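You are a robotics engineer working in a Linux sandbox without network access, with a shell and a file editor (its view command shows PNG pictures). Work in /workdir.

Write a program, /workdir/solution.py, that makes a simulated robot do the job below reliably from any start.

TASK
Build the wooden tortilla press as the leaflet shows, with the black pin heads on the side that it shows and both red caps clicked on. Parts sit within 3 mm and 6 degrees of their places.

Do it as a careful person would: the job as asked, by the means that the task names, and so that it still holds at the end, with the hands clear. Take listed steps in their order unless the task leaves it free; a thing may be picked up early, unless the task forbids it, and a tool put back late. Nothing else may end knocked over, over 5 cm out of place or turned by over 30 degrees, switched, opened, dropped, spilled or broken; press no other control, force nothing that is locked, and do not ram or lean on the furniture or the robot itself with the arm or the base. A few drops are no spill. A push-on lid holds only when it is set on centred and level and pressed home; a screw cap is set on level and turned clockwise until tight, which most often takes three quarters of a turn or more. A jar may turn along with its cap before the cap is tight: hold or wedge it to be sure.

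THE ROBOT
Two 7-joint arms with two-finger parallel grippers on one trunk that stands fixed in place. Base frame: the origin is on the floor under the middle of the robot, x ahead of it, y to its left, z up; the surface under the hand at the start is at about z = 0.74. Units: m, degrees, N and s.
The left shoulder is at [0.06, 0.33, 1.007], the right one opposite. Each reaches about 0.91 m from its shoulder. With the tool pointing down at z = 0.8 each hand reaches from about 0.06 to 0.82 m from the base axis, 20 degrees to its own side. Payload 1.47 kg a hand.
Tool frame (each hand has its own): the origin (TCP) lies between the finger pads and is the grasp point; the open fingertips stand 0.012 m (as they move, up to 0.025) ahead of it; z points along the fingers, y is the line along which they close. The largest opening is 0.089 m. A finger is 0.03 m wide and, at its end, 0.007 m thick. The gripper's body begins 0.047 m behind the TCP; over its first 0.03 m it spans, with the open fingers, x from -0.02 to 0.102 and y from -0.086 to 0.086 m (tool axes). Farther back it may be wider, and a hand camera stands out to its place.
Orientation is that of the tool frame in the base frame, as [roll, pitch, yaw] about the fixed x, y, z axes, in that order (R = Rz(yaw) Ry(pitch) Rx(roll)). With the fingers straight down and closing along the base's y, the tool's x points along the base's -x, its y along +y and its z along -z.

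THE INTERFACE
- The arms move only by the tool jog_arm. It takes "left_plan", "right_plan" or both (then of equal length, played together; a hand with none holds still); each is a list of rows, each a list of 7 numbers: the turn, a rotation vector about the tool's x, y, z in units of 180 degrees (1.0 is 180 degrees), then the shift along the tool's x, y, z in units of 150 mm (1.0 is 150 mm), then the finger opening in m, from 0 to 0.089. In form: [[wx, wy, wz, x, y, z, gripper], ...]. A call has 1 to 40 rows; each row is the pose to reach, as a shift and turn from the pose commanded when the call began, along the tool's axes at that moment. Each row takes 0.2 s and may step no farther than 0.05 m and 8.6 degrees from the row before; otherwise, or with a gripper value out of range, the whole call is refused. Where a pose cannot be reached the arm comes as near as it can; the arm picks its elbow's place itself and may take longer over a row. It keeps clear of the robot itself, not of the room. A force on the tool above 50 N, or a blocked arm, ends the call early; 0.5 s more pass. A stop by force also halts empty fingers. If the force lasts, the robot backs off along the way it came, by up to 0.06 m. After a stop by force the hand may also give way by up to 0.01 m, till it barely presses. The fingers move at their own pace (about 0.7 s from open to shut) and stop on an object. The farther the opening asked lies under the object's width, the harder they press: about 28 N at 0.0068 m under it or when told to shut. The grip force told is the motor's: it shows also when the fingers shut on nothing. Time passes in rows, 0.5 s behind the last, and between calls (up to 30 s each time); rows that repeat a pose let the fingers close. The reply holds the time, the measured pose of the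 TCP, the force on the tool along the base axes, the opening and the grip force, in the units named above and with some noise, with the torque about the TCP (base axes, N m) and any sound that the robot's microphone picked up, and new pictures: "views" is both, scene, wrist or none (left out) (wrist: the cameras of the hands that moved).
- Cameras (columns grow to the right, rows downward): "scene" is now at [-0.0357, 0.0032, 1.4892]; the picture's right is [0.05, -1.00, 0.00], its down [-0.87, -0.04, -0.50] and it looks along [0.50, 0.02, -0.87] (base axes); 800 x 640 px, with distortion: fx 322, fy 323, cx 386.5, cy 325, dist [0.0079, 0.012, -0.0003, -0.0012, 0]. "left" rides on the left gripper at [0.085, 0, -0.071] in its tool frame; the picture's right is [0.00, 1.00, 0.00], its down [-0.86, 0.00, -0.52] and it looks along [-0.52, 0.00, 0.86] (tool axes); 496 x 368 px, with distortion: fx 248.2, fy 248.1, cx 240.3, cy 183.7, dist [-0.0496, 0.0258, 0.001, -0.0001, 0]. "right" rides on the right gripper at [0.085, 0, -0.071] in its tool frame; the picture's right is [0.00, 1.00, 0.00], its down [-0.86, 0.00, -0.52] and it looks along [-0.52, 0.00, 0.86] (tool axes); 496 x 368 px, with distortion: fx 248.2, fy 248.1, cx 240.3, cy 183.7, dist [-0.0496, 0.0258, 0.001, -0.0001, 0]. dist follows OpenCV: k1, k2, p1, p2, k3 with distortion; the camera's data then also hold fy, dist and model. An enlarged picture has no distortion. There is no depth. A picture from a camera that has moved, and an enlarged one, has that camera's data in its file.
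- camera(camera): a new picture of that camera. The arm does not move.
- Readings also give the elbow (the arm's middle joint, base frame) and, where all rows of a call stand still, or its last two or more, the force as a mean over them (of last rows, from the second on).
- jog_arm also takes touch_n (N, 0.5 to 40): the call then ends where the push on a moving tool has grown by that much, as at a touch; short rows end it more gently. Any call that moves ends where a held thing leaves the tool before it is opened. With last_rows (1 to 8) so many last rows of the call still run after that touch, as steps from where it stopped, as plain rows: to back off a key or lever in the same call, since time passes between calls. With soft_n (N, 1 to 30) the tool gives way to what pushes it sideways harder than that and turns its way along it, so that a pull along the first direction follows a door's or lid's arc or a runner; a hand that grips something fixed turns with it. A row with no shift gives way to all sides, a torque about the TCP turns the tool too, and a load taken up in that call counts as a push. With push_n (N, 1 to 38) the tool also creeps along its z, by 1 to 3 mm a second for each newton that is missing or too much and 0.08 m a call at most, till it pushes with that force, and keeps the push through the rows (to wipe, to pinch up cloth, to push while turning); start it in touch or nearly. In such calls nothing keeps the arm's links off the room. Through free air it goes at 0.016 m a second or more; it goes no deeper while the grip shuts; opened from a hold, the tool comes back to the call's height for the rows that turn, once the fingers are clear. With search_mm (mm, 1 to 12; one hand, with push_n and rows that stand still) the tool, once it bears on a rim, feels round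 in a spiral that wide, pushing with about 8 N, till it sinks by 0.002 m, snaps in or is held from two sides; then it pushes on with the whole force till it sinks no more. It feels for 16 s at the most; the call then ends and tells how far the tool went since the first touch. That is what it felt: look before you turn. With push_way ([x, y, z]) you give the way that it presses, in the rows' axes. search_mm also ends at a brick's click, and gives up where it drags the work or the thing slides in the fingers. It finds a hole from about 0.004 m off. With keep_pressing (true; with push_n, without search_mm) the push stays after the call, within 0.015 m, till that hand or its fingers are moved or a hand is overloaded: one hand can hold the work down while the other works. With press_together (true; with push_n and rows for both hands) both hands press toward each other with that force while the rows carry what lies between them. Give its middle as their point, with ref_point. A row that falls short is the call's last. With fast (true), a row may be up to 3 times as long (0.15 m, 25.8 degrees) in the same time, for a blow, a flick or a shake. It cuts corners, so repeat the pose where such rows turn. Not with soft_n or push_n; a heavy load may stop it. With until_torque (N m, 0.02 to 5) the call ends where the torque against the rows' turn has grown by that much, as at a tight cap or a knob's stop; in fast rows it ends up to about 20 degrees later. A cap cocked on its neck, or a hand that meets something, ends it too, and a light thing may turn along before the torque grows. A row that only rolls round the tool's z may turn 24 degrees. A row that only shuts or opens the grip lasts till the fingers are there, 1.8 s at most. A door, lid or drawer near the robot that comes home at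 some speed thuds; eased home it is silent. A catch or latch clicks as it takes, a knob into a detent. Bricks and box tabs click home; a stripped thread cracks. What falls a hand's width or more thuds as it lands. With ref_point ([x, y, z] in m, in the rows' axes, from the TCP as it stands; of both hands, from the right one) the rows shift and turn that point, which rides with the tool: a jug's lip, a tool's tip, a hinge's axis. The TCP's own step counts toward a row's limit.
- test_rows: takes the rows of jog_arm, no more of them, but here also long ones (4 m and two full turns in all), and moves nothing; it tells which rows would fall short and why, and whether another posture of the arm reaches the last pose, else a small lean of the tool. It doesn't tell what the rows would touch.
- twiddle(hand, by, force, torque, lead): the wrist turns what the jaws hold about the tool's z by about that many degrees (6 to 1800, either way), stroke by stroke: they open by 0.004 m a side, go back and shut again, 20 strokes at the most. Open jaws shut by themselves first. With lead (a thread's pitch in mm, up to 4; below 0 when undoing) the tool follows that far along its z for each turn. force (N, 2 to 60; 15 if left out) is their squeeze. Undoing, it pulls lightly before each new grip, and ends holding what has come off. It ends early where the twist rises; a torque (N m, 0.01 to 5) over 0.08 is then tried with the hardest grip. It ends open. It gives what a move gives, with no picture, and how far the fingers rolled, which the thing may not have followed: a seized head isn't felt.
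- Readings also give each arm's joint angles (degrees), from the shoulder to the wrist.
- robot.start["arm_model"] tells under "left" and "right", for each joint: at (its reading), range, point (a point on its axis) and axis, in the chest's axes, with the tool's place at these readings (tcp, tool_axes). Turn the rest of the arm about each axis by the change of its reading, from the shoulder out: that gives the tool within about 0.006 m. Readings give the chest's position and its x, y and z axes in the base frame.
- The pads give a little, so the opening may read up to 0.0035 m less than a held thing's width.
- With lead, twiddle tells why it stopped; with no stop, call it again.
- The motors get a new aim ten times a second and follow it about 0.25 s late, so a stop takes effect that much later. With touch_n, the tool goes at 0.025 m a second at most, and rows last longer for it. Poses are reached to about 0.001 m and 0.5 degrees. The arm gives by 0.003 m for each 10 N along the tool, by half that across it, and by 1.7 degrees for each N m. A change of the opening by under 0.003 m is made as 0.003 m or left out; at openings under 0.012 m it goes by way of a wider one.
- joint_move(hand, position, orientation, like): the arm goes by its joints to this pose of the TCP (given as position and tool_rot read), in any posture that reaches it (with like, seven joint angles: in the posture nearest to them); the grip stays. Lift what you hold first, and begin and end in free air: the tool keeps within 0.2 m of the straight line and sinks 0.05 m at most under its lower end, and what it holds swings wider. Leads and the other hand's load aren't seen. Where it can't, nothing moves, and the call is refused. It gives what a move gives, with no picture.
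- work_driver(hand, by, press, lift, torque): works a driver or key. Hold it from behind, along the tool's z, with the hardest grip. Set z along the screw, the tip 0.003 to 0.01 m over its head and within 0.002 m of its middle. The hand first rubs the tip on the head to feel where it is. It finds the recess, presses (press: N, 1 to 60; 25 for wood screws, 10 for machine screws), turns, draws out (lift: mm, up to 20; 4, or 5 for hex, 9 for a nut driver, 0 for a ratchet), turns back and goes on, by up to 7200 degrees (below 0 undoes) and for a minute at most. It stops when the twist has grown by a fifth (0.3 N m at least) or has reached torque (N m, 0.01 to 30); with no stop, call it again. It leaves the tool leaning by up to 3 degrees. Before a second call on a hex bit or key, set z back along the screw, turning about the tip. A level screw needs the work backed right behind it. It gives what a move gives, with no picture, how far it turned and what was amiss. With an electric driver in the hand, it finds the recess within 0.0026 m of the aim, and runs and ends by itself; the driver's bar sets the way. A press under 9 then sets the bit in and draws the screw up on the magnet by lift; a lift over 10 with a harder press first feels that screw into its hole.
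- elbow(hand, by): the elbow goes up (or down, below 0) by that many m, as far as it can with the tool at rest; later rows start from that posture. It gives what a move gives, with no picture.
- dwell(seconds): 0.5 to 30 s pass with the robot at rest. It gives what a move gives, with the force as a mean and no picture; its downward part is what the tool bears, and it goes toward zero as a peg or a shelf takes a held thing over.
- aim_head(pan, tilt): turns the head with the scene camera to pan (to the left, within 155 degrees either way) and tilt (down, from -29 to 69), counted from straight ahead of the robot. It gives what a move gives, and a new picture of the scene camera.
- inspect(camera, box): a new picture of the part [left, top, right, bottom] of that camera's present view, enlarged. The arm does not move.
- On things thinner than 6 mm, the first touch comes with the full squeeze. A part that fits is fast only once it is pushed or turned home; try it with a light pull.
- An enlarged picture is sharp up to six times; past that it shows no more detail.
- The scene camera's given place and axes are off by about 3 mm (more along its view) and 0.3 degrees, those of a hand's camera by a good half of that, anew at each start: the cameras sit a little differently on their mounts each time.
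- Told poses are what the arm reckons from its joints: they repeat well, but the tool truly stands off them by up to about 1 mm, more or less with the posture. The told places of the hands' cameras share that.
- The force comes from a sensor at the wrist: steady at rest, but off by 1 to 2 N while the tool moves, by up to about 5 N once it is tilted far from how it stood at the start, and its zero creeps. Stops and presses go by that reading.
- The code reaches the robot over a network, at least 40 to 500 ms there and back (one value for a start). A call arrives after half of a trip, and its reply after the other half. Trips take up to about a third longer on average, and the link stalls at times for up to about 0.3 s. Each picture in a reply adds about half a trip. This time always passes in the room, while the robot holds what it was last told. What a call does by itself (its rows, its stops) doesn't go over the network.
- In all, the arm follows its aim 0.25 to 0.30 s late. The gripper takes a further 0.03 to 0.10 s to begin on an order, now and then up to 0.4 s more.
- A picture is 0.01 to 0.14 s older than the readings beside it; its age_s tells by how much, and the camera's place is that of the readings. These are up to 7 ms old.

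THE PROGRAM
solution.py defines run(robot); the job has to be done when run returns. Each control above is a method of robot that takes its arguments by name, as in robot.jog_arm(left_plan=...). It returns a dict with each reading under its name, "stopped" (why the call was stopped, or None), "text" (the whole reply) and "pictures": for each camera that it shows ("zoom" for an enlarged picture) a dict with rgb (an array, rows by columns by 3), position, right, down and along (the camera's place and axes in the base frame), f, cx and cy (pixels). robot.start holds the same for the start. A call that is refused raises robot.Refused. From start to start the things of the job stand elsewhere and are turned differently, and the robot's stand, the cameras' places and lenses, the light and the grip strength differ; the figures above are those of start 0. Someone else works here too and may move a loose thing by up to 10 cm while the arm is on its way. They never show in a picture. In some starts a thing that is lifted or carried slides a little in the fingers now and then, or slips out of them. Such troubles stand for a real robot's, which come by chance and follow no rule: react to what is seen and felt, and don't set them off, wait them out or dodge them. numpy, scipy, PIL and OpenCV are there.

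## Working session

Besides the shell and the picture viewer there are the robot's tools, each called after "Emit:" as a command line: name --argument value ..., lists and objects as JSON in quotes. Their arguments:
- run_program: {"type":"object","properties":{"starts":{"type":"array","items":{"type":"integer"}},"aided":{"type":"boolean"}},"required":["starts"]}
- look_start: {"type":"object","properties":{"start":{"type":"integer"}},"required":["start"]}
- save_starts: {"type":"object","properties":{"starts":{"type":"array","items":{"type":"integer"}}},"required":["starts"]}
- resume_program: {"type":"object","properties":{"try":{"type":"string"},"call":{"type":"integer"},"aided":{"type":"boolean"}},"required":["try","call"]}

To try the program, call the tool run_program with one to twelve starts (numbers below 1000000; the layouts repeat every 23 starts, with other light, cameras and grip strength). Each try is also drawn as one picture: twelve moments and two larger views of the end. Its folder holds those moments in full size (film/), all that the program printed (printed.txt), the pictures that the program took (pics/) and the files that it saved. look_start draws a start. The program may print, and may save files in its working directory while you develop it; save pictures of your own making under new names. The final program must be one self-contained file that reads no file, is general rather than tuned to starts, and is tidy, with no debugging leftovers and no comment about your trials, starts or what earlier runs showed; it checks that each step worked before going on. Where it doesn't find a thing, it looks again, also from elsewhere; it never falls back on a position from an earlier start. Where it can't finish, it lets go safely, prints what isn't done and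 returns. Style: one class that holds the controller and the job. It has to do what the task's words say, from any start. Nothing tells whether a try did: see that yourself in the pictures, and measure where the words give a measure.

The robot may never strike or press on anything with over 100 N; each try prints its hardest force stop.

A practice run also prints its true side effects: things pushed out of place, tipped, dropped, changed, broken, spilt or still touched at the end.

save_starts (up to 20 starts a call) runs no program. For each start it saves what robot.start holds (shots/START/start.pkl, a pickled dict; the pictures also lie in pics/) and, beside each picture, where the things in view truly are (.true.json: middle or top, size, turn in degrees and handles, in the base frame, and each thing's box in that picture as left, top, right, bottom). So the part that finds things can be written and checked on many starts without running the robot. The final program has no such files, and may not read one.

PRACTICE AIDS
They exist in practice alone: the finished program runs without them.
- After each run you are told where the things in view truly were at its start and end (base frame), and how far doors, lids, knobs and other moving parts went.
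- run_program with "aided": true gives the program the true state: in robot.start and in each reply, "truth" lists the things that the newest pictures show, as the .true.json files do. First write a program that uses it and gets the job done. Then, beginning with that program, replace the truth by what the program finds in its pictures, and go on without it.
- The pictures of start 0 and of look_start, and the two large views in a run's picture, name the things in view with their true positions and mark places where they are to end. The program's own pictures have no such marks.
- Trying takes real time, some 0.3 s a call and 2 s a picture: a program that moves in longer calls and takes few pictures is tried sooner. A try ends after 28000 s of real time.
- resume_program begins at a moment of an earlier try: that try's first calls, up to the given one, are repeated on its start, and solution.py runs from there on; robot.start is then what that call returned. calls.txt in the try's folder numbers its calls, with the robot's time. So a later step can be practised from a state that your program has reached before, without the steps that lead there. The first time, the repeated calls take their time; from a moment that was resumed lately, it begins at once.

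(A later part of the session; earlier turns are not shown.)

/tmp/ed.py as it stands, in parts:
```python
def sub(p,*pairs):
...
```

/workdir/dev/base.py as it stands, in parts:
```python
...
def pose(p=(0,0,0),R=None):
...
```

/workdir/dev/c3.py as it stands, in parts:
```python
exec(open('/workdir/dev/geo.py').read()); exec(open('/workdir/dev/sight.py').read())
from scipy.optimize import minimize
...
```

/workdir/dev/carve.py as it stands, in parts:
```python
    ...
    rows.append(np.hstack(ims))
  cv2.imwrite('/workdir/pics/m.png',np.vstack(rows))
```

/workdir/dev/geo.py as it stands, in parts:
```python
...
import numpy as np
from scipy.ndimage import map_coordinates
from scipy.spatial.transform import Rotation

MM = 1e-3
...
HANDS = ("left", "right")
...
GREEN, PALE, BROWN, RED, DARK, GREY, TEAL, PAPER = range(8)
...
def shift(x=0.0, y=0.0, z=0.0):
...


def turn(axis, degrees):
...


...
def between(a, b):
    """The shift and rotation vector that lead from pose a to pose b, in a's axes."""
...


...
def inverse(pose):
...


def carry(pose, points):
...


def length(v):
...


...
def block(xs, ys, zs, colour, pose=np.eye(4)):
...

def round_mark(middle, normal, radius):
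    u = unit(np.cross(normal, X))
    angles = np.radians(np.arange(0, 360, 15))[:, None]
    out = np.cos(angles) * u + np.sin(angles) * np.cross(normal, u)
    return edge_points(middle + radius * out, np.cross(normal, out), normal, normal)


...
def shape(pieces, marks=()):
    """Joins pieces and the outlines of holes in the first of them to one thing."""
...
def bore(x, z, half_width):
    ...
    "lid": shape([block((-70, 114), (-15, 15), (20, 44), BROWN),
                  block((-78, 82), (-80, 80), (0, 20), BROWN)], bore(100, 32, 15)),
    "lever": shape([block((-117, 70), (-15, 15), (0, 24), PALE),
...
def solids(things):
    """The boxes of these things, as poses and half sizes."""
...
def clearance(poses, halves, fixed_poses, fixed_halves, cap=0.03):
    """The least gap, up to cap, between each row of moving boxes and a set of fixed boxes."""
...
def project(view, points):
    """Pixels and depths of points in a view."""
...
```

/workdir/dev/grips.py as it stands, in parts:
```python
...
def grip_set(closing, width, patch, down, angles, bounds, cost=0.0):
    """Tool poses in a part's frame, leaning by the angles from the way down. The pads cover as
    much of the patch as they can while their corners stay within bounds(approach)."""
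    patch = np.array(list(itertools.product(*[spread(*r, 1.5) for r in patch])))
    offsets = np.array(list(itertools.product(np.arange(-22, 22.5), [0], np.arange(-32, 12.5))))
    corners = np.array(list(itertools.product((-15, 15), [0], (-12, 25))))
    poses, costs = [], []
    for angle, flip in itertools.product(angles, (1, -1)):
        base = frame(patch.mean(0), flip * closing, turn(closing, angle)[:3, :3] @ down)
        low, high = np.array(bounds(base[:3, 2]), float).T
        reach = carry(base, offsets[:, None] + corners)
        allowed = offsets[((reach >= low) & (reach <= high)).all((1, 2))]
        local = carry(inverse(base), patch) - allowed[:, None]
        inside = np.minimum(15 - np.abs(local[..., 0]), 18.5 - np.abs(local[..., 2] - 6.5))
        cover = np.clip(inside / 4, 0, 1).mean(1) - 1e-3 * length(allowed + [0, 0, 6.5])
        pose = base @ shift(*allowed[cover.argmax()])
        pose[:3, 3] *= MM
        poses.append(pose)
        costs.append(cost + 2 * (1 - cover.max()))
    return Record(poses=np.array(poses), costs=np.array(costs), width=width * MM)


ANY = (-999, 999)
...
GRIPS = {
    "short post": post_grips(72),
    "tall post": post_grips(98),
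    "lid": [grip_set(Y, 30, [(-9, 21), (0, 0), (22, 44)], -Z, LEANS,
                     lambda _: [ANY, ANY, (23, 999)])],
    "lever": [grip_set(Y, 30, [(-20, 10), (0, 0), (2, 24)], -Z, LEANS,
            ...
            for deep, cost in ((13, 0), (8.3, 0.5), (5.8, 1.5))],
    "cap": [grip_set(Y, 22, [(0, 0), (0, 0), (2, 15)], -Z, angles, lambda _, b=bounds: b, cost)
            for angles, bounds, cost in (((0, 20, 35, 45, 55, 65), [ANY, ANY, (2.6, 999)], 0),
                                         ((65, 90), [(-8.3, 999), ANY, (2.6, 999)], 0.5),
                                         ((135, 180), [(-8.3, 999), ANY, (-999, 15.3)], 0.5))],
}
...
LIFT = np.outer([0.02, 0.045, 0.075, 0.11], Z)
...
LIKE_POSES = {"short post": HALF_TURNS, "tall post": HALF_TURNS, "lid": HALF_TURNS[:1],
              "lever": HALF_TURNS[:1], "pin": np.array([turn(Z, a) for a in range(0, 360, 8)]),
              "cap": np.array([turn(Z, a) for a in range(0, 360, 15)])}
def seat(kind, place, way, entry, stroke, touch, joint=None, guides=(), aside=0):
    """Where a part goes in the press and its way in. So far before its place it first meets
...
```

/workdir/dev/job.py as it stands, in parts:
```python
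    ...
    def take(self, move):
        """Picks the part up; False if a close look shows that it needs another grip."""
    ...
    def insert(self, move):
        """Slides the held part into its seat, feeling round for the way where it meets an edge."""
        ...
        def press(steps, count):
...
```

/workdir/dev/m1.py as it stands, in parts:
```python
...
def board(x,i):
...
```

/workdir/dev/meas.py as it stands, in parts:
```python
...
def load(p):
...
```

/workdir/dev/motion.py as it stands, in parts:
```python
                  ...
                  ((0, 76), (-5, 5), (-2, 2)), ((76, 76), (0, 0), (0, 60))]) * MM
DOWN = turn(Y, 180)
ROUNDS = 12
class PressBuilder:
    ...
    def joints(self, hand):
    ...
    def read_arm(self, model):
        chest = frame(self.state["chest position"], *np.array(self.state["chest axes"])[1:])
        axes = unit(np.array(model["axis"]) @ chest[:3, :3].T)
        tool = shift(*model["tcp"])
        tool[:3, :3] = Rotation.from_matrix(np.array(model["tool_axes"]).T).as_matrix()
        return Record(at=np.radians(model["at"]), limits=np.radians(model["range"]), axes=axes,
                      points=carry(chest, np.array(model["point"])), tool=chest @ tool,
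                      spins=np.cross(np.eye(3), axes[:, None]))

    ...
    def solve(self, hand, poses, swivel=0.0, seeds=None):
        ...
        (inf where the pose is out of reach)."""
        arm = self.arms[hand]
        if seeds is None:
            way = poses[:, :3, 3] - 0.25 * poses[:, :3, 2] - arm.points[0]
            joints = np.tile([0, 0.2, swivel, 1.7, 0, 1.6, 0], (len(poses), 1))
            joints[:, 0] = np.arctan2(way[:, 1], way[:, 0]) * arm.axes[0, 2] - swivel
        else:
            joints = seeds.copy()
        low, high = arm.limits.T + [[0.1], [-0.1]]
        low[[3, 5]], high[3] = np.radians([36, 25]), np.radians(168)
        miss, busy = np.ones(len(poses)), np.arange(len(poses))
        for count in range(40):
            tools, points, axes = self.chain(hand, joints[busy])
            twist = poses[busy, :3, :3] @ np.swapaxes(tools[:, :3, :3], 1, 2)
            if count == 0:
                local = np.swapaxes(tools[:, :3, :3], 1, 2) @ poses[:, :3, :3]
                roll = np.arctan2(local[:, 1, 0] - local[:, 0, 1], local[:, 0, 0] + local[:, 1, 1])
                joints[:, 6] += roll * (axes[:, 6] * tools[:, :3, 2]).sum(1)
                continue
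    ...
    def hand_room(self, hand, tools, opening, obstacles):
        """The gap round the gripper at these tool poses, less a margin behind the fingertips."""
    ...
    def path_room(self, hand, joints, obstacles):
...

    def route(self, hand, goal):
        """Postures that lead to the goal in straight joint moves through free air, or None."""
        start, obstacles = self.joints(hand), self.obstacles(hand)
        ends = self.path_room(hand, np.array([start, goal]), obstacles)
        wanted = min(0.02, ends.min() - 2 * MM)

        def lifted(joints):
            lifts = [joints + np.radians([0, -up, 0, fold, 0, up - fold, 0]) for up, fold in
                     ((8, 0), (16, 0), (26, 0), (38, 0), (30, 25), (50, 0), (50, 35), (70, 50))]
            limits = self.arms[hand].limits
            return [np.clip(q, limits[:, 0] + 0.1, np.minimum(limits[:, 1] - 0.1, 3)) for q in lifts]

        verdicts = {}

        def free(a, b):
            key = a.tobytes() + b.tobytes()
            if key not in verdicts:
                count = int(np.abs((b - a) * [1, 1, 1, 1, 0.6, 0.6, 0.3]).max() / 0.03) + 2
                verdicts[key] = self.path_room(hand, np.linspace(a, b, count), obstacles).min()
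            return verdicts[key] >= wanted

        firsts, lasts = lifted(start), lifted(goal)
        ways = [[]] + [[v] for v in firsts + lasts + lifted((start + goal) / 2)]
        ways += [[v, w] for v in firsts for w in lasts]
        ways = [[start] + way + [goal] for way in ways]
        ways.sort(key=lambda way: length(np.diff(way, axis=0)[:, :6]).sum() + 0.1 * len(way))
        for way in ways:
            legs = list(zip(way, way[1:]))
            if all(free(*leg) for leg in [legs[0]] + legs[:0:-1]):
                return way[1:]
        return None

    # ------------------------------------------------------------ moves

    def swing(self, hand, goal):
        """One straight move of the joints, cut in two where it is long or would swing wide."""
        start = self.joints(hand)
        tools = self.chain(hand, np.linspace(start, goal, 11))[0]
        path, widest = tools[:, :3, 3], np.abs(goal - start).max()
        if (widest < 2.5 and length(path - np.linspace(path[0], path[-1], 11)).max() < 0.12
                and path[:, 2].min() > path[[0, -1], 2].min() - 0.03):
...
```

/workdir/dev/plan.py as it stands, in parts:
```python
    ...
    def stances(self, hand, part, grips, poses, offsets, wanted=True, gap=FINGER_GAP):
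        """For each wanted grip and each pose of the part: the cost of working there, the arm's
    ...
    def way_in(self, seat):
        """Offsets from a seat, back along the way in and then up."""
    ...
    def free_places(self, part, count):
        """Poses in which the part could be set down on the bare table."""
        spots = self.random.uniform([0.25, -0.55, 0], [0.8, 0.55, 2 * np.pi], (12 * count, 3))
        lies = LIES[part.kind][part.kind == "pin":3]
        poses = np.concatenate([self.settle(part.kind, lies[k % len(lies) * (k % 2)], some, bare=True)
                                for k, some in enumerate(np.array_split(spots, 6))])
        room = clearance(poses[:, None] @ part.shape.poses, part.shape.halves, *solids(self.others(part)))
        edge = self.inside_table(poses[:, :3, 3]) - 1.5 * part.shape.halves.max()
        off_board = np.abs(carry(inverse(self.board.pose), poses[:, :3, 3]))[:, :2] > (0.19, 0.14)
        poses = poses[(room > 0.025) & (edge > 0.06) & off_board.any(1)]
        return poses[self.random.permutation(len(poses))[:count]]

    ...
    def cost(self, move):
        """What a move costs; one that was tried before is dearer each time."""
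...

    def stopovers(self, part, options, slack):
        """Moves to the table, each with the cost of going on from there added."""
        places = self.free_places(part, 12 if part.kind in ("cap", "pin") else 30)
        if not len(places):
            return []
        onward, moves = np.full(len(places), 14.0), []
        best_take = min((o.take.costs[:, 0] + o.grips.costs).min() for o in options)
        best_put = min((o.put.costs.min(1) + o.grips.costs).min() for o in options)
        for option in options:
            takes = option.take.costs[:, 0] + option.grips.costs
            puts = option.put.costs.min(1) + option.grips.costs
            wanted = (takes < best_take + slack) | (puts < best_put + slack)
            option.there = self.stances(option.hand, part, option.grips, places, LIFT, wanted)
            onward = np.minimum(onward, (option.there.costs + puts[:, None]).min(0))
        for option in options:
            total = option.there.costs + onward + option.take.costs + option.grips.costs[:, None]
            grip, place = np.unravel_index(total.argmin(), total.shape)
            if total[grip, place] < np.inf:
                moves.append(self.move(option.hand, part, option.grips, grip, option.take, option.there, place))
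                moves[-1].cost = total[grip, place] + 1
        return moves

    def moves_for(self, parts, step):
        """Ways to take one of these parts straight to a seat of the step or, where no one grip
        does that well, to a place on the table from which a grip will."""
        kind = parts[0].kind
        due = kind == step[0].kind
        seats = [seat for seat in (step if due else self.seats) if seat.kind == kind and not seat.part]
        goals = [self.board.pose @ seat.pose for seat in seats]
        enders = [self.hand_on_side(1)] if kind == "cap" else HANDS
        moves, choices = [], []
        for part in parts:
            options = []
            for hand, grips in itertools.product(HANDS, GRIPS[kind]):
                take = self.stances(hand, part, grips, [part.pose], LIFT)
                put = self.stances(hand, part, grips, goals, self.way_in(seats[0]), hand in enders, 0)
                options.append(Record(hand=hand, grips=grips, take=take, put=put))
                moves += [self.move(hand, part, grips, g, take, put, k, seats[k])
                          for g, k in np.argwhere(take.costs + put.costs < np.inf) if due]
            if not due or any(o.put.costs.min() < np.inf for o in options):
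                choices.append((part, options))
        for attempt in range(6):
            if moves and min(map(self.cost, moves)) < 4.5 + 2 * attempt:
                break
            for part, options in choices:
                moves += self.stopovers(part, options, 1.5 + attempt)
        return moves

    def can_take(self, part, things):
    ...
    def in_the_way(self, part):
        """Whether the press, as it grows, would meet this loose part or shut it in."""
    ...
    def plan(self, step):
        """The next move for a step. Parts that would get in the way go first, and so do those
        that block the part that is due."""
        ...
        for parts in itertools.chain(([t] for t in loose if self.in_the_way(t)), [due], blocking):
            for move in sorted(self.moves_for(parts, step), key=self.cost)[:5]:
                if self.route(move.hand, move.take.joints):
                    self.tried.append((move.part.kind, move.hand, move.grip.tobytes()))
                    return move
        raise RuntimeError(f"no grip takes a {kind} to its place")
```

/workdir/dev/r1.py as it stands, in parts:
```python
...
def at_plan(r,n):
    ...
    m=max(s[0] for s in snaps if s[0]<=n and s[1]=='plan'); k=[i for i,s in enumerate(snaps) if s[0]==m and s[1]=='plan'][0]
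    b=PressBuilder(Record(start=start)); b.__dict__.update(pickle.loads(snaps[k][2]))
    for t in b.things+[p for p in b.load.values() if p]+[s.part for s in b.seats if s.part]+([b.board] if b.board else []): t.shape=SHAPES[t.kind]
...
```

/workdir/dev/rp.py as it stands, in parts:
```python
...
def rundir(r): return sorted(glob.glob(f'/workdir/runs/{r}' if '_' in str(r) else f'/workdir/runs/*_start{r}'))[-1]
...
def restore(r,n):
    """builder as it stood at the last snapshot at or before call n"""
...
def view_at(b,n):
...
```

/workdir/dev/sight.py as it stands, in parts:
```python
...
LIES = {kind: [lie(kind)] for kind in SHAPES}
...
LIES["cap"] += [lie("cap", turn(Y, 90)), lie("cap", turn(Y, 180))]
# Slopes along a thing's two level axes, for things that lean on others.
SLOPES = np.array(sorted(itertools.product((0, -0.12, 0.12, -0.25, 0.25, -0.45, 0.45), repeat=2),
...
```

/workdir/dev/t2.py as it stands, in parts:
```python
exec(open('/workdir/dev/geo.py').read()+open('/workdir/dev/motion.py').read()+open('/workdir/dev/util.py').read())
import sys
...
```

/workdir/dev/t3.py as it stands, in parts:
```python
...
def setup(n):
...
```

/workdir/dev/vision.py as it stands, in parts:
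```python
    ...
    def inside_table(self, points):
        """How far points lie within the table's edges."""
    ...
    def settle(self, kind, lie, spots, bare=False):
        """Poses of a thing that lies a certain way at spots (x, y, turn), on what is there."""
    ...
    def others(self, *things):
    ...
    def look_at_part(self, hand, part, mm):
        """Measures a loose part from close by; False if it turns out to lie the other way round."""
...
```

```bash
cd /workdir/dev; cat > r2.py <<'E'
exec(open('/workdir/dev/r1.py').read().split("if __name__")[0])
b,step=at_plan('015_start76',116)
print([(t.kind,t.pose[:3,3].round(3),round(np.degrees(np.arctan2(t.pose[1,0],t.pose[0,0]))),t.pose[2,2].round(4)) for t in b.things])
part=[t for t in b.things if t.kind=='lid'][0]; seat=step[0]
for h in HANDS:
    g=GRIPS['lid'][0]
    print(h,b.stances(h,part,g,[part.pose],LIFT).costs.T,b.stances(h,part,g,[b.board.pose@seat.pose],b.way_in(seat),True,0).costs.T)
print([ (t.kind,b.in_the_way(t)) for t in b.others(*[s.part for s in b.seats]) if t.kind in GRIPS])
b,step=at_plan('015_start70',353)
part=[t for t in b.others(*[s.part for s in b.seats]) if t.kind=='cap'][0]; seat=step[0]
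pl=b.free_places(part,24); print(pl[:,2,2].round(1))
for h in ['right']:
  for g in GRIPS['cap']:
    print(h,g.costs,'\n take',b.stances(h,part,g,[part.pose],LIFT).costs.T,'\n put',b.stances(h,part,g,[b.board.pose@seat.pose],b.way_in(seat),True,0).costs.T)
    print(b.stances(h,part,g,pl[np.abs(pl[:,2,2])<.5],LIFT).costs.T)
print(GRIPS['cap'][2].poses)
E
python3 r2.py; ./lg 015_start76 128 150 200 | grep -v review;  grep things ../runs/015_start76/log.txt | cut -c1-600
```

```text
[('leaflet', array([0.693, 0.013, 0.743]), 180, np.float64(1.0)), ('board', array([0.417, 0.094, 0.739]), 8, np.float64(1.0)), ('lid', array([0.495, 0.382, 0.74 ]), -31, np.float64(1.0)), ('block', array([ 0.43 , -0.071,  0.74 ]), 0, np.float64(1.0)), ('lever', array([0.304, 0.472, 0.739]), 98, np.float64(1.0)), ('rest', array([ 0.501, -0.2  ,  0.739]), -3, np.float64(1.0)), ('pin', array([ 0.469, -0.234,  0.755]), -97, np.float64(-0.0001)), ('pin', array([ 0.529, -0.237,  0.755]), -93, np.float64(-0.0002)), ('tall post', array([0.315, 0.105, 0.743]), 8, np.float64(1.0)), ('short post', array([0.52 , 0.084, 0.743]), 8, np.float64(1.0)), ('short post', array([0.513, 0.133, 0.743]), 8, np.float64(1.0)), ('tall post', array([0.321, 0.056, 0.743]), 8, np.float64(1.0)), ('cap', array([ 0.659, -0.027,  0.74 ]), 1, np.float64(1.0)), ('cap', array([0.515, 0.419, 0.771]), -23, np.float64(-0.0009))]
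left [[inf inf inf inf inf inf inf inf inf inf inf inf inf inf inf inf inf inf]] [[0.315 0.315 1.517 1.508 0.024 0.029   inf   inf 0.098 0.4     inf   inf 0.221 0.847   inf   inf 0.434   inf]]
right [[inf inf inf inf inf inf inf inf inf inf inf inf inf inf inf inf inf inf]] [[0.    0.    0.441 0.433 0.024 0.029   inf 1.459 0.098 0.4     inf 1.958 0.499 1.123   inf   inf   inf   inf]]
[('lid', True), ('lever', False), ('pin', False), ('pin', False), ('cap', False), ('cap', np.False_)]
128 survey 5 21s [[1.2 1.7 -0.7 | 0 0.1 0.1] [2.0 -1.6 -0.3 | 0 0 0] [1.4 0.1 0.1 | 0 0 0]]
128 setback no grip takes a lid to its place
140 survey 5 24s [[1.2 1.7 -0.7 | 0 0.1 0.1] [2.0 -1.6 -0.3 | 0 0 0] [1.4 0.1 0.1 | 0 0 0]]
140 move lid left 0.8 True [-0.149 0.082 -0.985 0.5 0.379 0.79 ] [-0.172 -0.022 -0.985 0.423 0.094 0.818]
144 part lid [0.9] 169 [-1.6 0.2 -1.5 | 0 0 0.1]
146 part lid [0.87] 157 [0.1 0.2 0.2 | 0.1 0 0]
18 things [lea:0.693,0.013,0.743:z1.0:0.81 boa:0.417,0.093,0.739:z1.0:0.97 lid:0.495,0.382,0.740:z1.0:0.83 blo:0.430,-0.071,0.740:z1.0:0.91 lev:0.304,0.472,0.739:z1.0:0.72 res:0.501,-0.200,0.739:z1.0:0.91 pin:0.469,-0.234,0.755:z-0.0:0.72 pin:0.529,-0.237,0.755:z-0.0:0.69 tal:0.516,-0.306,0.740:z1.0:0.84 sho:0.620,-0.274,0.740:z1.0:0.79 sho:0.310,-0.199,0.740:z1.0:0.77 tal:0.444,-0.122,0.740:z1.0:0.74 cap:0.659,-0.027,0.740:z1.0:0.59 cap:0.515,0.419,0.771:z-0.0:0.33]
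128 things [lea:0.692,0.013,0.744:z1.0:0.79 boa:0.417,0.093,0.740:z1.0:0.90 sho:0.520,0.082,0.744:z1.0:0.72 sho:0.513,0.131,0.744:z1.0:0.67 tal:0.321,0.055,0.743:z1.0:0.87 tal:0.315,0.104,0.743:z1.0:0.67 lid:0.494,0.382,0.740:z1.0:0.80 blo:0.430,-0.071,0.740:z1.0:0.92 lev:0.304,0.472,0.739:z1.0:0.69 res:0.501,-0.200,0.739:z1.0:0.88 pin:0.530,-0.237,0.754:z-0.0:0.71 pin:0.470,-0.234,0.755:z-0.0:0.70 cap:0.659,-0.027,0.740:z1.0:0.61 cap:0.516,0.419,0.770:z-0.0:0.32]
140 things [lea:0.692,0.013,0.744:z1.0:0.86 boa:0.417,0.093,0.739:z1.0:0.90 sho:0.520,0.082,0.743:z1.0:0.78 sho:0.513,0.131,0.743:z1.0:0.70 tal:0.321,0.055,0.743:z1.0:0.85 tal:0.315,0.104,0.743:z1.0:0.70 lid:0.495,0.382,0.740:z1.0:0.80 blo:0.430,-0.071,0.740:z1.0:0.89 lev:0.304,0.472,0.739:z1.0:0.74 res:0.501,-0.200,0.739:z1.0:0.88 pin:0.470,-0.234,0.754:z-0.0:0.73 pin:0.529,-0.237,0.755:z0.0:0.73 cap:0.320,-0.337,0.740:z1.0:0.75 cap:0.659,-0.027,0.740:z1.0:0.57]
338 things [lea:0.692,0.013,0.744:z1.0:0.79 boa:0.417,0.093,0.740:z1.0:0.77 sho:0.520,0.083,0.744:z1.0:0.80 sho:0.513,0.132,0.744:z1.0:0.79 tal:0.321,0.055,0.743:z1.0:0.84 tal:0.315,0.104,0.744:z1.0:0.77 lid:0.417,0.093,0.768:z1.0:0.67 pin:0.521,0.073,0.800:z0.0:0.66 cap:0.511,0.140,0.800:z0.0:0.50 lev:0.417,0.093,0.812:z1.0:0.78 pin:0.323,0.046,0.823:z0.0:0.77 cap:0.313,0.113,0.824:z0.0:0.55 blo:0.430,-0.071,0.740:z1.0:0.91 res:0.499,-0.200,0.740:z1.0:0.87]Traceback (most recent call last):
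  File "/workdir/dev/r2.py", line 9, in <module>
    b,step=at_plan('015_start70',353)
           ~~~~~~~^^^^^^^^^^^^^^^^^^^
  File "<string>", line 5, in at_plan
  File "<string>", line 698, in __init__
  File "<string>", line 398, in leaflet_steps
  File "<string>", line 398, in <genexpr>
TypeError: 'types.SimpleNamespace' object is not callable
```

```bash
cd /workdir/dev; cat > r3.py <<'E'
exec(open('/workdir/dev/r1.py').read().split("if __name__")[0])
ims=[]
for r in ('015_start76','015_start70','015_start72','015_start80'):
    n=int([l for l in open(rundir(r)+'/log.txt') if ' part lid' in l][0].split()[0])
    b=restore(r,n); v=view_at(b,n); lid=[t for t in b.things if t.kind=='lid'][0]; b.shoot=lambda *a,**k:v
    b.look_at_part(v.camera,lid,4)
    g=np.stack(np.meshgrid(np.arange(-90,90,.5),np.arange(-90,90,.5)),-1); P=np.concatenate([g,np.full(g.shape[:2]+(1,),20)],-1)*MM
    px=project(v,carry(lid.pose,P.reshape(-1,3)))[0].reshape(*g.shape).astype(np.float32)
    im=cv2.remap(v.rgb,px,None,1); s=cv2.remap(v.says[RED],px,None,1)
    for k in range(0,360,20): im[k,::4]=255; im[::4,k]=255
    ims.append(np.vstack([im,np.repeat(np.uint8(np.clip(s*100+140,0,255))[...,None],3,2)]))
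cv2.imwrite('/workdir/pics/m.png',np.hstack(ims)[:,:,::-1])
b,step=at_plan('015_start70',353)
part=[t for t in b.others(*[s.part for s in b.seats]) if t.kind=='cap'][0]; st=step[0]
pl=b.free_places(part,24); print(pl[:,2,2].round(1))
for h in ['right']:
  for g in GRIPS['cap']:
    print(h,g.costs,'\n take',b.stances(h,part,g,[part.pose],LIFT).costs.T,'\n put',b.stances(h,part,g,[b.board.pose@st.pose],b.way_in(st),True,0).costs.T)
    print(b.stances(h,part,g,pl[np.abs(pl[:,2,2])<.5],LIFT).costs.T)
print(GRIPS['cap'][2].poses[::2])
E
python3 r3.py
```

```text
[ 1.  1. -1.  1. -1. -1.  1. -1.  1.  1.  1.  0.  1.  1.  1. -1.  0.  0.  1.  0.  1.  1.  1. -1.]
right [0.564 0.564 0.705 0.705 0.653 0.653 0.599 0.599 0.653 0.653 0.693 0.693] 
 take [[inf inf inf inf inf inf inf inf inf inf inf inf]] 
 put [[  inf   inf 4.525 3.967 3.075 1.616 2.707 1.548 2.07  1.246 1.84  1.335]]
[[inf inf inf inf inf inf inf inf inf inf inf inf]
 [inf inf inf inf inf inf inf inf inf inf inf inf]
 [inf inf inf inf inf inf inf inf inf inf inf inf]
 [inf inf inf inf inf inf inf inf inf inf inf inf]]
right [2.519 2.519 1.066 1.066] 
 take [[inf inf inf inf]] 
 put [[1.689 1.186   inf 2.509]]
[[  inf   inf   inf   inf]
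 [  inf   inf   inf   inf]
 [0.956 1.14    inf   inf]
 [  inf   inf   inf   inf]]
right [2.547 2.547 0.918 0.918] 
 take [[  inf 0.923 0.449 0.439]] 
 put [[inf inf inf inf]]
[[  inf   inf   inf   inf]
 [2.595   inf   inf   inf]
 [  inf   inf   inf   inf]
 [  inf   inf   inf   inf]]
[[[ 0.707  0.    -0.707  0.021]
  [ 0.     1.     0.     0.   ]
  [ 0.707  0.     0.707 -0.013]
  [ 0.     0.     0.     1.   ]]

 [[ 1.     0.    -0.     0.007]
  [ 0.     1.     0.     0.   ]
  [ 0.     0.     1.    -0.011]
  [ 0.     0.     0.     1.   ]]]
```

View /workdir/pics/m.png

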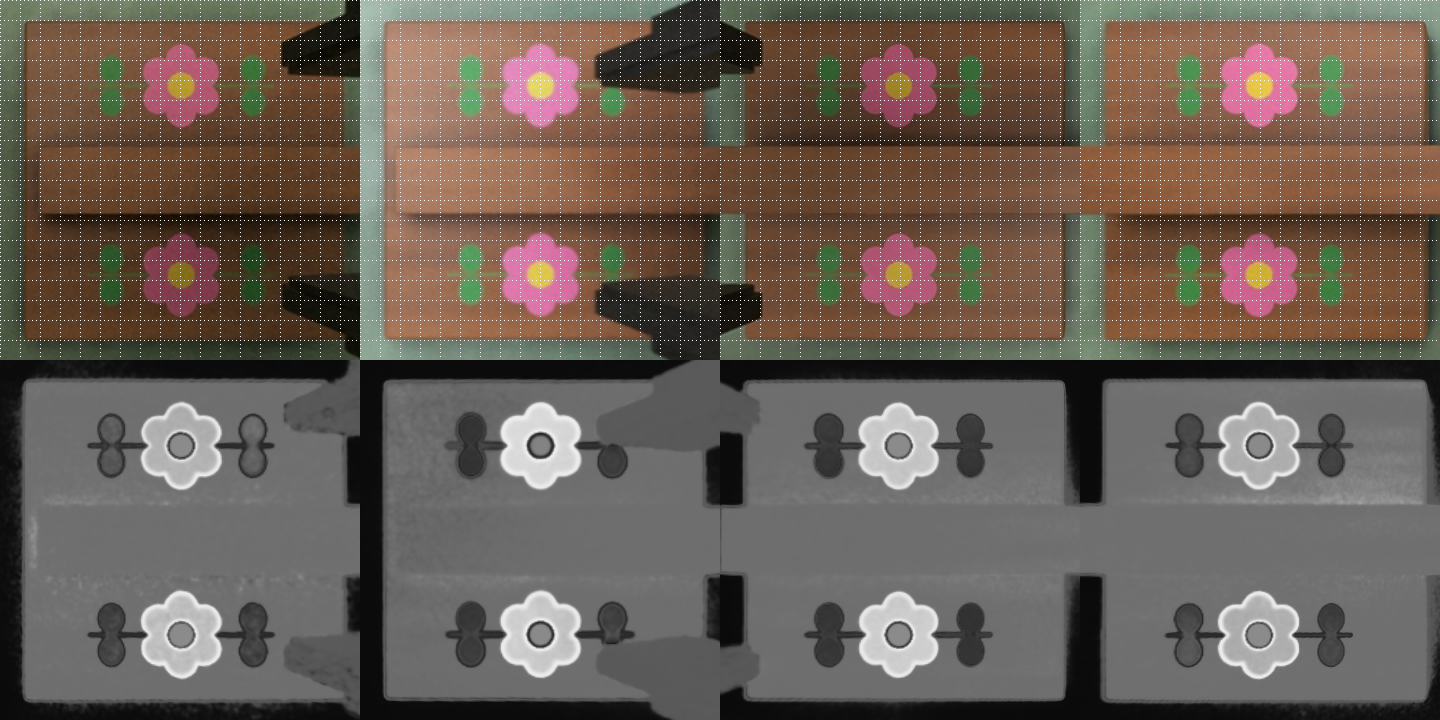

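```bash
cd /workdir/dev; cat ed.py; cat > /tmp/e.py <<'E'
from ed import *
sub('geo.py','''def round_mark(middle''','''def paintwork(xs, ys, z, colour):
    """A patch of colour, which has no edges of its own."""
    patch = block(xs, ys, (z - 0.1, z), colour)
    patch.edges = patch.edges[:0]
    return patch


def round_mark(middle''')
sub('geo.py','''                  block((-78, 82), (-80, 80), (0, 20), BROWN)], bore(100, 32, 15)),''','''                  block((-78, 82), (-80, 80), (0, 20), BROWN),
                  paintwork((-19, 19), (28, 66), 20, RED),
                  paintwork((-19, 19), (-66, -28), 20, RED)], bore(100, 32, 15)),''')
between('motion.py','''    def route(self, hand, goal):''','''    # ------------------------------------------------------------ moves''','''    def route(self, hand, goal):
        """Postures that lead to the goal in straight joint moves through free air, or None."""
        start, obstacles = self.joints(hand), self.obstacles(hand)
        wanted = min(0.02, self.path_room(hand, np.array([start, goal]), obstacles).min() - 2 * MM)
        vias = (np.array([start, goal, (start + goal) / 2])[:, None] + RAISES).reshape(-1, 7)
        scatter = self.random.standard_normal((8, *vias.shape)) * np.radians([14, 8, 10, 14, 14, 14, 0])
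        vias = np.clip(np.vstack([vias, *(vias + scatter)]), *self.arms[hand].limits.T)
        nodes = np.vstack([start, goal, vias[self.path_room(hand, vias, obstacles) > wanted]])
        costs = length((nodes[:, None] - nodes)[..., :6]) + 0.1
        free = set()
        for _ in range(150):
            before = dijkstra(costs, indices=0, return_predecessors=True)[1]
            way = [1]
            while way[0] > 0:
                way.insert(0, before[way[0]])
            if way[0] < 0:
                break
            for a, b in set(zip(way, way[1:])) - free:
                count = int(np.abs((nodes[b] - nodes[a]) * [1, 1, 1, 1, 0.6, 0.6, 0.3]).max() / 0.03) + 2
                if self.path_room(hand, np.linspace(nodes[a], nodes[b], count), obstacles).min() < wanted:
                    costs[a, b] = costs[b, a] = np.inf
                    break
                free.add((a, b))
            else:
                return list(nodes[way[1:]])
        return None

''')
sub('motion.py','''DOWN = turn(Y, 180)''','''# Changes of the joint angles that raise the hand.
RAISES = np.radians([(0, -up, 0, fold, 0, up - fold, 0) for up, fold in (
    (4, 0), (8, 0), (16, 0), (26, 0), (38, 0), (30, 25), (50, 0), (50, 35), (70, 50))])
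DOWN = turn(Y, 180)''')
sub('geo.py','from scipy.ndimage import map_coordinates\n','from scipy.sparse.csgraph import dijkstra\n')
sub('motion.py','''        return Record(at=np.radians(model["at"]), limits=np.radians(model["range"]), axes=axes,''','''        limits = np.radians(model["range"]) + [0.1, -0.1]
        limits[[3, 5], 0], limits[3, 1] = np.radians([36, 25]), np.radians(168)
        return Record(at=np.radians(model["at"]), limits=limits, axes=axes,''')
sub('motion.py','''        low, high = arm.limits.T + [[0.1], [-0.1]]
        low[[3, 5]], high[3] = np.radians([36, 25]), np.radians(168)
''','''        low, high = arm.limits.T
''')
E
python3 /tmp/e.py; grep -n "map_coordinates" *.py | head; sed -i 's/^    b=PressBuilder(Record(start=start)); b.__dict__/    b=PressBuilder(Record(start=start)); b.__dict__/' r1.py; python3 r1.py; python3 -c "
import pickle;s=pickle.load(open('/workdir/shots/0/start.pkl','rb'));print(s['arm_model']['left']['range'])"
```

```text
def sub(p,*pairs):
    p='/workdir/dev/'+p; s=open(p).read()
    for a,b in zip(pairs[::2],pairs[1::2]):
        assert s.count(a)==1,(p,a,s.count(a)); s=s.replace(a,b)
    open(p,'w').write(s)
def between(p,a,b,new):
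    p='/workdir/dev/'+p; s=open(p).read(); i=s.index(a); j=s.index(b,i) if b else len(s)
    open(p,'w').write(s[:i]+new+s[j:])
meas.py:3:from scipy.ndimage import map_coordinates, gaussian_filter
meas.py:32:            v=np.stack([map_coordinates(im[...,k],[q[...,1],q[...,0]],order=3,mode='nearest') for k in range(3)],-1)
015_start71 right 3.7 True [  52.   52.    0.   64.   41.  101. -134.] [ -25.  -39.   -1.  120.   -1.   99. -116.] [0.03  0.004] True 0.14
     [ 0.03   0.03   0.03   0.03   0.03   0.03   0.03   0.03   0.03   0.03   0.03   0.029 -0.012 -0.021  0.004]
015_start71 right 3.9 True [  55.   44.    0.   73.   35.   92. -134.] [ -25.  -39.   -1.  120.   -1.   99. -116.] [0.03  0.005] True 0.1
     [ 0.03   0.03   0.03   0.03   0.03   0.03   0.03   0.03   0.03   0.03   0.03   0.025 -0.017 -0.022  0.005]
015_start71 right 4.3 True [42. 47. 29. 70.  6. 89. 50.] [ -25.  -39.   -1.  120.   -1.   99. -116.] [0.03  0.019] True 0.34
     [ 0.03   0.03   0.03   0.03   0.03   0.03   0.03   0.03   0.03   0.03   0.03   0.019 -0.012 -0.015  0.019]
015_start71 right 5.0 True [  42.   47.   29.   70.    6.   89. -130.] [ -25.  -39.   -1.  120.   -1.   99. -116.] [0.03  0.019] True 0.14
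     [ 0.03   0.03   0.03   0.03   0.03   0.03   0.03   0.03   0.03   0.03   0.03   0.024 -0.018 -0.013  0.019]
015_start71 right 5.9 True [ 52.  43.  29.  72. -18.  89.   6.] [ -25.  -39.   -1.  120.   -1.   99. -116.] [0.03 0.03] True 0.12
     [ 0.03   0.03   0.03   0.03   0.03   0.03   0.03   0.03   0.03   0.03   0.03   0.019 -0.018  0.015  0.03 ]
[[-175.0, 175.0], [-116.0, 118.0], [-175.0, 175.0], [-3.0, 181.0], [-175.0, 175.0], [-95.0, 178.0], [-175.0, 175.0]]
```

```bash
cd /workdir/dev; cat > r4.py <<'E'
exec(open('/workdir/dev/r1.py').read().split("if __name__")[0])
for k,gs in GRIPS.items():
    if k!='tall post':
        for g in gs: print(k,g.costs[::2])
b,step=at_plan('015_start70',353)
part=[t for t in b.others(*[s.part for s in b.seats]) if t.kind=='cap'][0]
pl=b.settle('cap',LIES['cap'][1],np.array([[.55,-.35,a] for a in (0,1.57,3.14,4.7)]),True); print(pl[0])
g=GRIPS['cap'][1]; print(g.poses[2])
tools=pl[0]@LIKE_POSES['cap']@g.poses[2]
print(tools[:,2,2]); print(b.hand_room('right',tools,.029,b.obstacles('right',[part])))
print(b.stances('right',part,g,pl,LIFT).costs.T)
E
python3 r4.py
```

```text
short post [0.514 0.619 0.703 0.71 ]
short post [0.063 0.197 0.329 0.359]
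short post [1.271 1.242 1.264 1.273 1.571 1.457 1.219]
short post [0.801 0.808 0.862 0.91  2.166 1.922 1.536]
short post [2.854 3.561 3.663 2.753]
short post [2.451 3.105 4.082 3.039]
short post [2.363 2.885]
short post [2.694 3.41 ]
short post [3.126]
short post [3.699]
lid [0.592 0.744 0.744 0.886 0.886 0.99  0.99  1.068 1.068]
lever [0.507 0.744 0.744 0.886 0.886 0.99  0.99  1.068 1.068]
pin [0.56  0.556 1.345]
pin [1.066 2.006 2.547]
pin [2.071 3.509 3.55 ]
cap [0.564 0.705 0.653 0.599 0.653 0.693]
cap [2.519 1.066]
cap [2.547 0.918]
[[ 0.     0.     1.     0.541]
 [ 0.     1.     0.    -0.35 ]
 [-1.     0.     0.     0.751]
 [ 0.     0.     0.     1.   ]]
[[-0.     0.    -1.     0.017]
 [ 0.     1.     0.     0.   ]
 [ 1.     0.    -0.     0.019]
 [ 0.     0.     0.     1.   ]]
[ 1.     0.966  0.866  0.707  0.5    0.259  0.    -0.259 -0.5   -0.707 -0.866 -0.966 -1.    -0.966 -0.866 -0.707 -0.5   -0.259 -0.     0.259  0.5    0.707  0.866  0.966]
[-0.159 -0.168 -0.165 -0.15  -0.124 -0.089 -0.061 -0.045 -0.025 -0.01  -0.006 -0.002  0.003 -0.002 -0.006 -0.01  -0.025 -0.045 -0.061 -0.089 -0.124 -0.15  -0.165 -0.168]
[[0.956 2.167 0.85    inf]
 [0.956 0.493 0.938 0.936]
 [  inf   inf   inf 1.024]
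 [0.956 0.493 0.93  0.932]]
```

```bash
cd /workdir/dev; cat > /tmp/e.py <<'E'
from ed import *
sub('motion.py','''        vias = np.clip(np.vstack([vias, *(vias + scatter)]), *self.arms[hand].limits.T)
        nodes = np.vstack([start, goal, vias[self.path_room(hand, vias, obstacles) > wanted]])
        costs = length((nodes[:, None] - nodes)[..., :6]) + 0.1
''','''        scatter[0] = 0
        vias = np.clip(vias + scatter, *self.arms[hand].limits.T)
        roomy = self.path_room(hand, vias.reshape(-1, 7), obstacles).reshape(vias.shape[:2]) > wanted
        nodes = np.vstack([start, goal, vias[roomy]])
        costs = length((nodes[:, None] - nodes)[..., :6]) + 0.1 + [0, 0, *length(scatter[roomy])]
''','standard_normal((8, *','standard_normal((9, *')
sub('grips.py','''        pose = base @ shift(*allowed[cover.argmax()])
        pose[:3, 3] *= MM
        poses.append(pose)
        costs.append(cost + 2 * (1 - cover.max()))
''','''        if cover.max() > 0.15:
            poses.append(base @ shift(*allowed[cover.argmax()]))
            poses[-1][:3, 3] *= MM
            costs.append(cost + 2 * (1 - cover.max()))
''','''                                         ((65, 90), [(-8.3, 999), ANY, (2.6, 999)], 0.5),
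                                         ((135, 180), [(-8.3, 999), ANY, (-999, 15.3)], 0.5))],''',
'''                                         ((20, 90), [(-8.3, 999), ANY, (2.6, 999)], 0.5),
                                         ((155, 160, 180), [(-8.3, 999), ANY, (-999, 15.3)], 0.5))],''',
'[(0, 0), (0, 0), (2, 15)], -Z, angles','[(0, 0), (0, 0), (0, 15)], -Z, angles')
sub('plan.py','''        lies = LIES[part.kind][part.kind == "pin":3]
        poses = np.concatenate([self.settle(part.kind, lies[k % len(lies) * (k % 2)], some, bare=True)
                                for k, some in enumerate(np.array_split(spots, 6))])
''','''        lies = [LIES[part.kind][k] for k in STEADY_LIES.get(part.kind, [0])]
        poses = np.concatenate([self.settle(part.kind, lie, some, bare=True)
                                for lie, some in zip(lies, np.array_split(spots, len(lies)))])
''','''    def stopovers(self, part, options, slack):
        """Moves to the table, each with the cost of going on from there added."""
        places = self.free_places(part, 12 if part.kind in ("cap", "pin") else 30)
        if not len(places):
            return []
        onward, moves = np.full(len(places), 14.0), []
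''','''    def stopovers(self, part, options, slack):
        """Moves to the table, each with the cost of going on from there added. Where no grip leads
        on, it is still a gain to have the part more upright and nearer to the press."""
        places = self.free_places(part, 16 if part.kind in ("cap", "pin") else 30)
        if not len(places):
            return []
        onward, moves = 12 - 2 * places[:, 2, 2] + 6 * length((places - self.board.pose)[:, :2, 3]), []
''','''    def moves_for(self, parts, step):
        """Ways to take one of these parts straight to a seat of the step or, where no one grip
        does that well, to a place on the table from which a grip will."""''','''    def best_move(self, parts, step):
        """The best way to take one of these parts straight to a seat of the step or, where no one
        grip does that well, to a place on the table from which a grip will; or None."""''',
'''        for attempt in range(6):
            if moves and min(map(self.cost, moves)) < 4.5 + 2 * attempt:
                break
            for part, options in choices:
                moves += self.stopovers(part, options, 1.5 + attempt)
        return moves
''','''        for attempt, bearable in enumerate((4.5, 6.5, 8, 9.5, 11, 12.5, np.inf)):
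            for part, options in choices if attempt else ():
                moves += self.stopovers(part, options, 0.5 + attempt)
            moves.sort(key=self.cost)
            while moves and self.cost(moves[0]) < bearable:
                move = moves.pop(0)
                if self.route(move.hand, move.take.joints):
                    return move
        return None
''','''            for move in sorted(self.moves_for(parts, step), key=self.cost)[:5]:
                if self.route(move.hand, move.take.joints):
                    self.tried.append((move.part.kind, move.hand, move.grip.tobytes()))
                    return move
''','''            if move := self.best_move(parts, step):
                self.tried.append((move.part.kind, move.hand, move.grip.tobytes()))
                return move
''')
sub('sight.py','''# Slopes along a thing's''','''# The lies in which a part is set down; the more often one is listed, the more often it is tried.
STEADY_LIES = {"short post": [0, 0, 0, 1, 2], "tall post": [0, 0, 0, 1, 2], "pin": [1], "cap": [0, 0, 1]}
# Slopes along a thing's''')
E
python3 /tmp/e.py; cat > t5.py <<'E'
exec(open('/workdir/dev/t3.py').read().split("from itertools")[0])
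for k in ('cap','pin'):
    for g in GRIPS[k]: print(k,g.costs[::2])
rng=np.random.default_rng(int(sys.argv[1]))
CASES=[('cap',1,4),('cap',2,4),('cap',1,7),('cap',2,7),('pin',1,3),('pin',1,6),('short post',1,0),('short post',2,0),('short post',3,0),('tall post',3,1),('tall post',1,1),('tall post',2,1)]
for kind,li,k in CASES*int(sys.argv[2]):
    n=int(rng.integers(23)); b=setup(n); t=time.time()
    for step in b.steps[:k]+[b.steps[k][1:]]:
        for s in step:
            s.part=[t for t in b.others(*[x.part for x in b.seats]) if t.kind==s.kind][0]; s.part.pose=b.board.pose@s.pose
    part=[t for t in b.others(*[x.part for x in b.seats]) if t.kind==kind][0]
    if kind in('cap','pin'):
        b.things=b.others(*[t for t in b.others(part,*[x.part for x in b.seats]) if t.kind==kind])
    while True:
        sp=np.array([[*(b.board.pose[:2,3]+rng.normal(size=2)*[.12,.25]),rng.uniform(0,6.28)]])
        part.pose=b.settle(kind,LIES[kind][li],sp,True)[0]
        if b.inside_table(sp)[0]>.03 and clearance(solids([part])[0][None],part.shape.halves,*solids(b.others(part)))[0]>0.001: break
    out=[]; step=b.steps[k]
    for c in range(6):
        try: m=b.plan(step)
        except RuntimeError as e: out.append('XXX'); break
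        out.append(f'{m.part.kind[:3]}:{m.hand[0]}{m.cost:.1f}'+('' if m.seat else f'*z{m.put.pose[2,2]:.0f}')); m.part.pose=m.put.pose
        if m.seat: break
    print(n,kind,li,k,sp[0,:2],(inverse(b.board.pose)@[*sp[0,:2],0,1])[:2],' '.join(out),round(time.time()-t))
E
export OMP_NUM_THREADS=1 OPENBLAS_NUM_THREADS=1; (python3 t5.py 1 2 > /tmp/a.txt 2>&1 &); python3 t5.py 2 2 > /tmp/b.txt 2>&1; sleep 20; cat /tmp/a.txt; tail -n +7 /tmp/b.txt
```

```text
cap [0.766 0.831 0.88  0.851 0.88  0.812]
cap [1.268]
cap [2.132 1.822 0.864]
pin [0.56  0.556 1.345]
pin [1.066 2.006]
pin [2.071]
10 cap 1 4 [0.676 0.049] [0.109 0.109] cap:l9.8*z0 cap:l2.4 1
11 cap 2 4 [0.393 0.103] [0.008 0.135] cap:l7.7*z0 cap:l2.1 1
10 cap 1 7 [0.509 0.087] [-0.057  0.148] cap:l2.4 0
18 cap 2 7 [ 0.546 -0.111] [ 0.003 -0.108] XXX 3
7 pin 1 3 [0.401 0.623] [0.059 0.526] pin:l1.7 1
22 pin 1 6 [0.635 0.561] [ 0.045 -0.511] pin:l1.9 0
9 short post 1 0 [ 0.563 -0.392] [0.083 0.408] cap:l7.2*z1 sho:r5.4*z1 sho:r0.7 4
0 short post 2 0 [ 0.425 -0.311] [ 0.013 -0.307] sho:r13.0*z0 sho:r6.4 9
18 short post 3 0 [0.674 0.075] [0.086 0.102] sho:l14.6*z0 sho:l5.9*z1 sho:l1.4 10
5 tall post 3 1 [ 0.546 -0.052] [0.132 0.099] cap:r5.9*z1 tal:r21.1*z0 tal:r7.9*z1 tal:l2.5 5
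19 tall post 1 1 [0.519 0.175] [ 0.182 -0.1  ] XXX 2
14 tall post 2 1 [ 0.232 -0.049] [-0.177 -0.031] tal:l10.8*z0 tal:l5.2 7
6 cap 1 4 [ 0.636 -0.365] [ 0.052 -0.404] cap:r16.4*z0 cap:r6.9*z0 cap:l3.9 1
5 cap 2 4 [0.802 0.197] [-0.09  -0.181] XXX 2
3 cap 1 7 [0.623 0.065] [0.019 0.127] cap:l2.0 0
8 cap 2 7 [ 0.68  -0.578] [ 0.127 -0.563] cap:r9.5*z0 cap:l3.2 2
17 pin 1 3 [0.249 0.183] [-0.171  0.083] pin:r1.9 1
8 pin 1 6 [0.699 0.081] [0.146 0.096] XXX 4
17 short post 1 0 [0.63  0.072] [ 0.21  -0.028] sho:l9.0*z0 sho:r4.5 5
22 short post 2 0 [ 0.863 -0.331] [-0.183  0.381] sho:r8.3*z1 sho:r0.2 4
6 short post 3 0 [ 0.478 -0.23 ] [-0.115 -0.281] sho:r11.7*z0 sho:r5.3 6
10 tall post 3 1 [ 0.496 -0.326] [-0.073 -0.265] tal:r11.2*z0 tal:r4.5 7
22 tall post 1 1 [0.76  0.543] [-0.08  -0.493] XXX 6
16 tall post 2 1 [0.293 0.262] [-0.208  0.2  ] tal:r7.0*z0 tal:r3.8 5
19 cap 1 4 [0.834 0.033] [-0.1    0.099] XXX 4
6 cap 2 4 [0.518 0.157] [-0.103  0.108] cap:l9.5*z0 cap:l3.9 1
21 cap 1 7 [ 0.748 -0.331] [ 0.159 -0.449] cap:r7.3*z0 cap:l2.2 2
22 cap 2 7 [0.499 0.26 ] [ 0.181 -0.21 ] cap:r10.1*z0 cap:r4.6 4
12 pin 1 3 [0.644 0.21 ] [0.048 0.213] pin:l5.2*z-0 pin:r2.5 2
15 pin 1 6 [ 0.427 -0.227] [-0.029 -0.283] pin:l1.5 1
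14 short post 1 0 [0.382 0.31 ] [-0.034  0.331] sho:l12.6*z0 sho:r4.6 8
7 short post 2 0 [0.536 0.688] [0.201 0.571] sho:l5.3 2
18 short post 3 0 [ 0.439 -0.387] [-0.039 -0.401] sho:r11.0*z0 sho:r4.7 7
9 tall post 3 1 [ 0.616 -0.294] [0.026 0.313] tal:r11.9*z0 tal:r5.6 12
2 tall post 1 1 [0.674 0.256] [-0.057 -0.277] tal:l4.0 0
15 tall post 2 1 [ 0.42 -0.35] [-0.008 -0.405] tal:r3.7 1
15 cap 1 4 [0.628 0.205] [0.07  0.182] cap:l2.1 0
20 cap 2 4 [ 0.599 -0.159] [ 0.036 -0.116] XXX 1
19 cap 1 7 [ 0.833 -0.128] [-0.069  0.257] cap:r13.1*z0 cap:r6.4 2
4 cap 2 7 [0.477 0.179] [ 0.24  -0.221] cap:r11.7*z0 cap:r6.1 3
17 pin 1 3 [0.621 0.291] [0.201 0.191] XXX 9
22 pin 1 6 [ 0.614 -0.083] [0.066 0.133] pin:l3.0 0
8 short post 1 0 [ 0.727 -0.163] [ 0.174 -0.148] sho:r7.8*z0 sho:r4.9 7
13 short post 2 0 [0.783 0.453] [-0.117 -0.32 ] tal:l3.2*z1 sho:l19.2*z0 sho:l7.6*z1 sho:l0.6 19
11 short post 3 0 [0.337 0.485] [-0.035  0.519] sho:l11.4*z0 sho:l5.1 9
12 tall post 3 1 [ 0.724 -0.241] [-0.015 -0.241] tal:r13.1*z0 tal:r3.8 6
9 tall post 1 1 [ 0.686 -0.472] [-0.035  0.495] tal:r6.2*z1 tal:l0.8 7
5 tall post 2 1 [0.544 0.311] [ 0.181 -0.261] cap:r5.8*z1 tal:l6.9*z1 tal:l2.5 2
```

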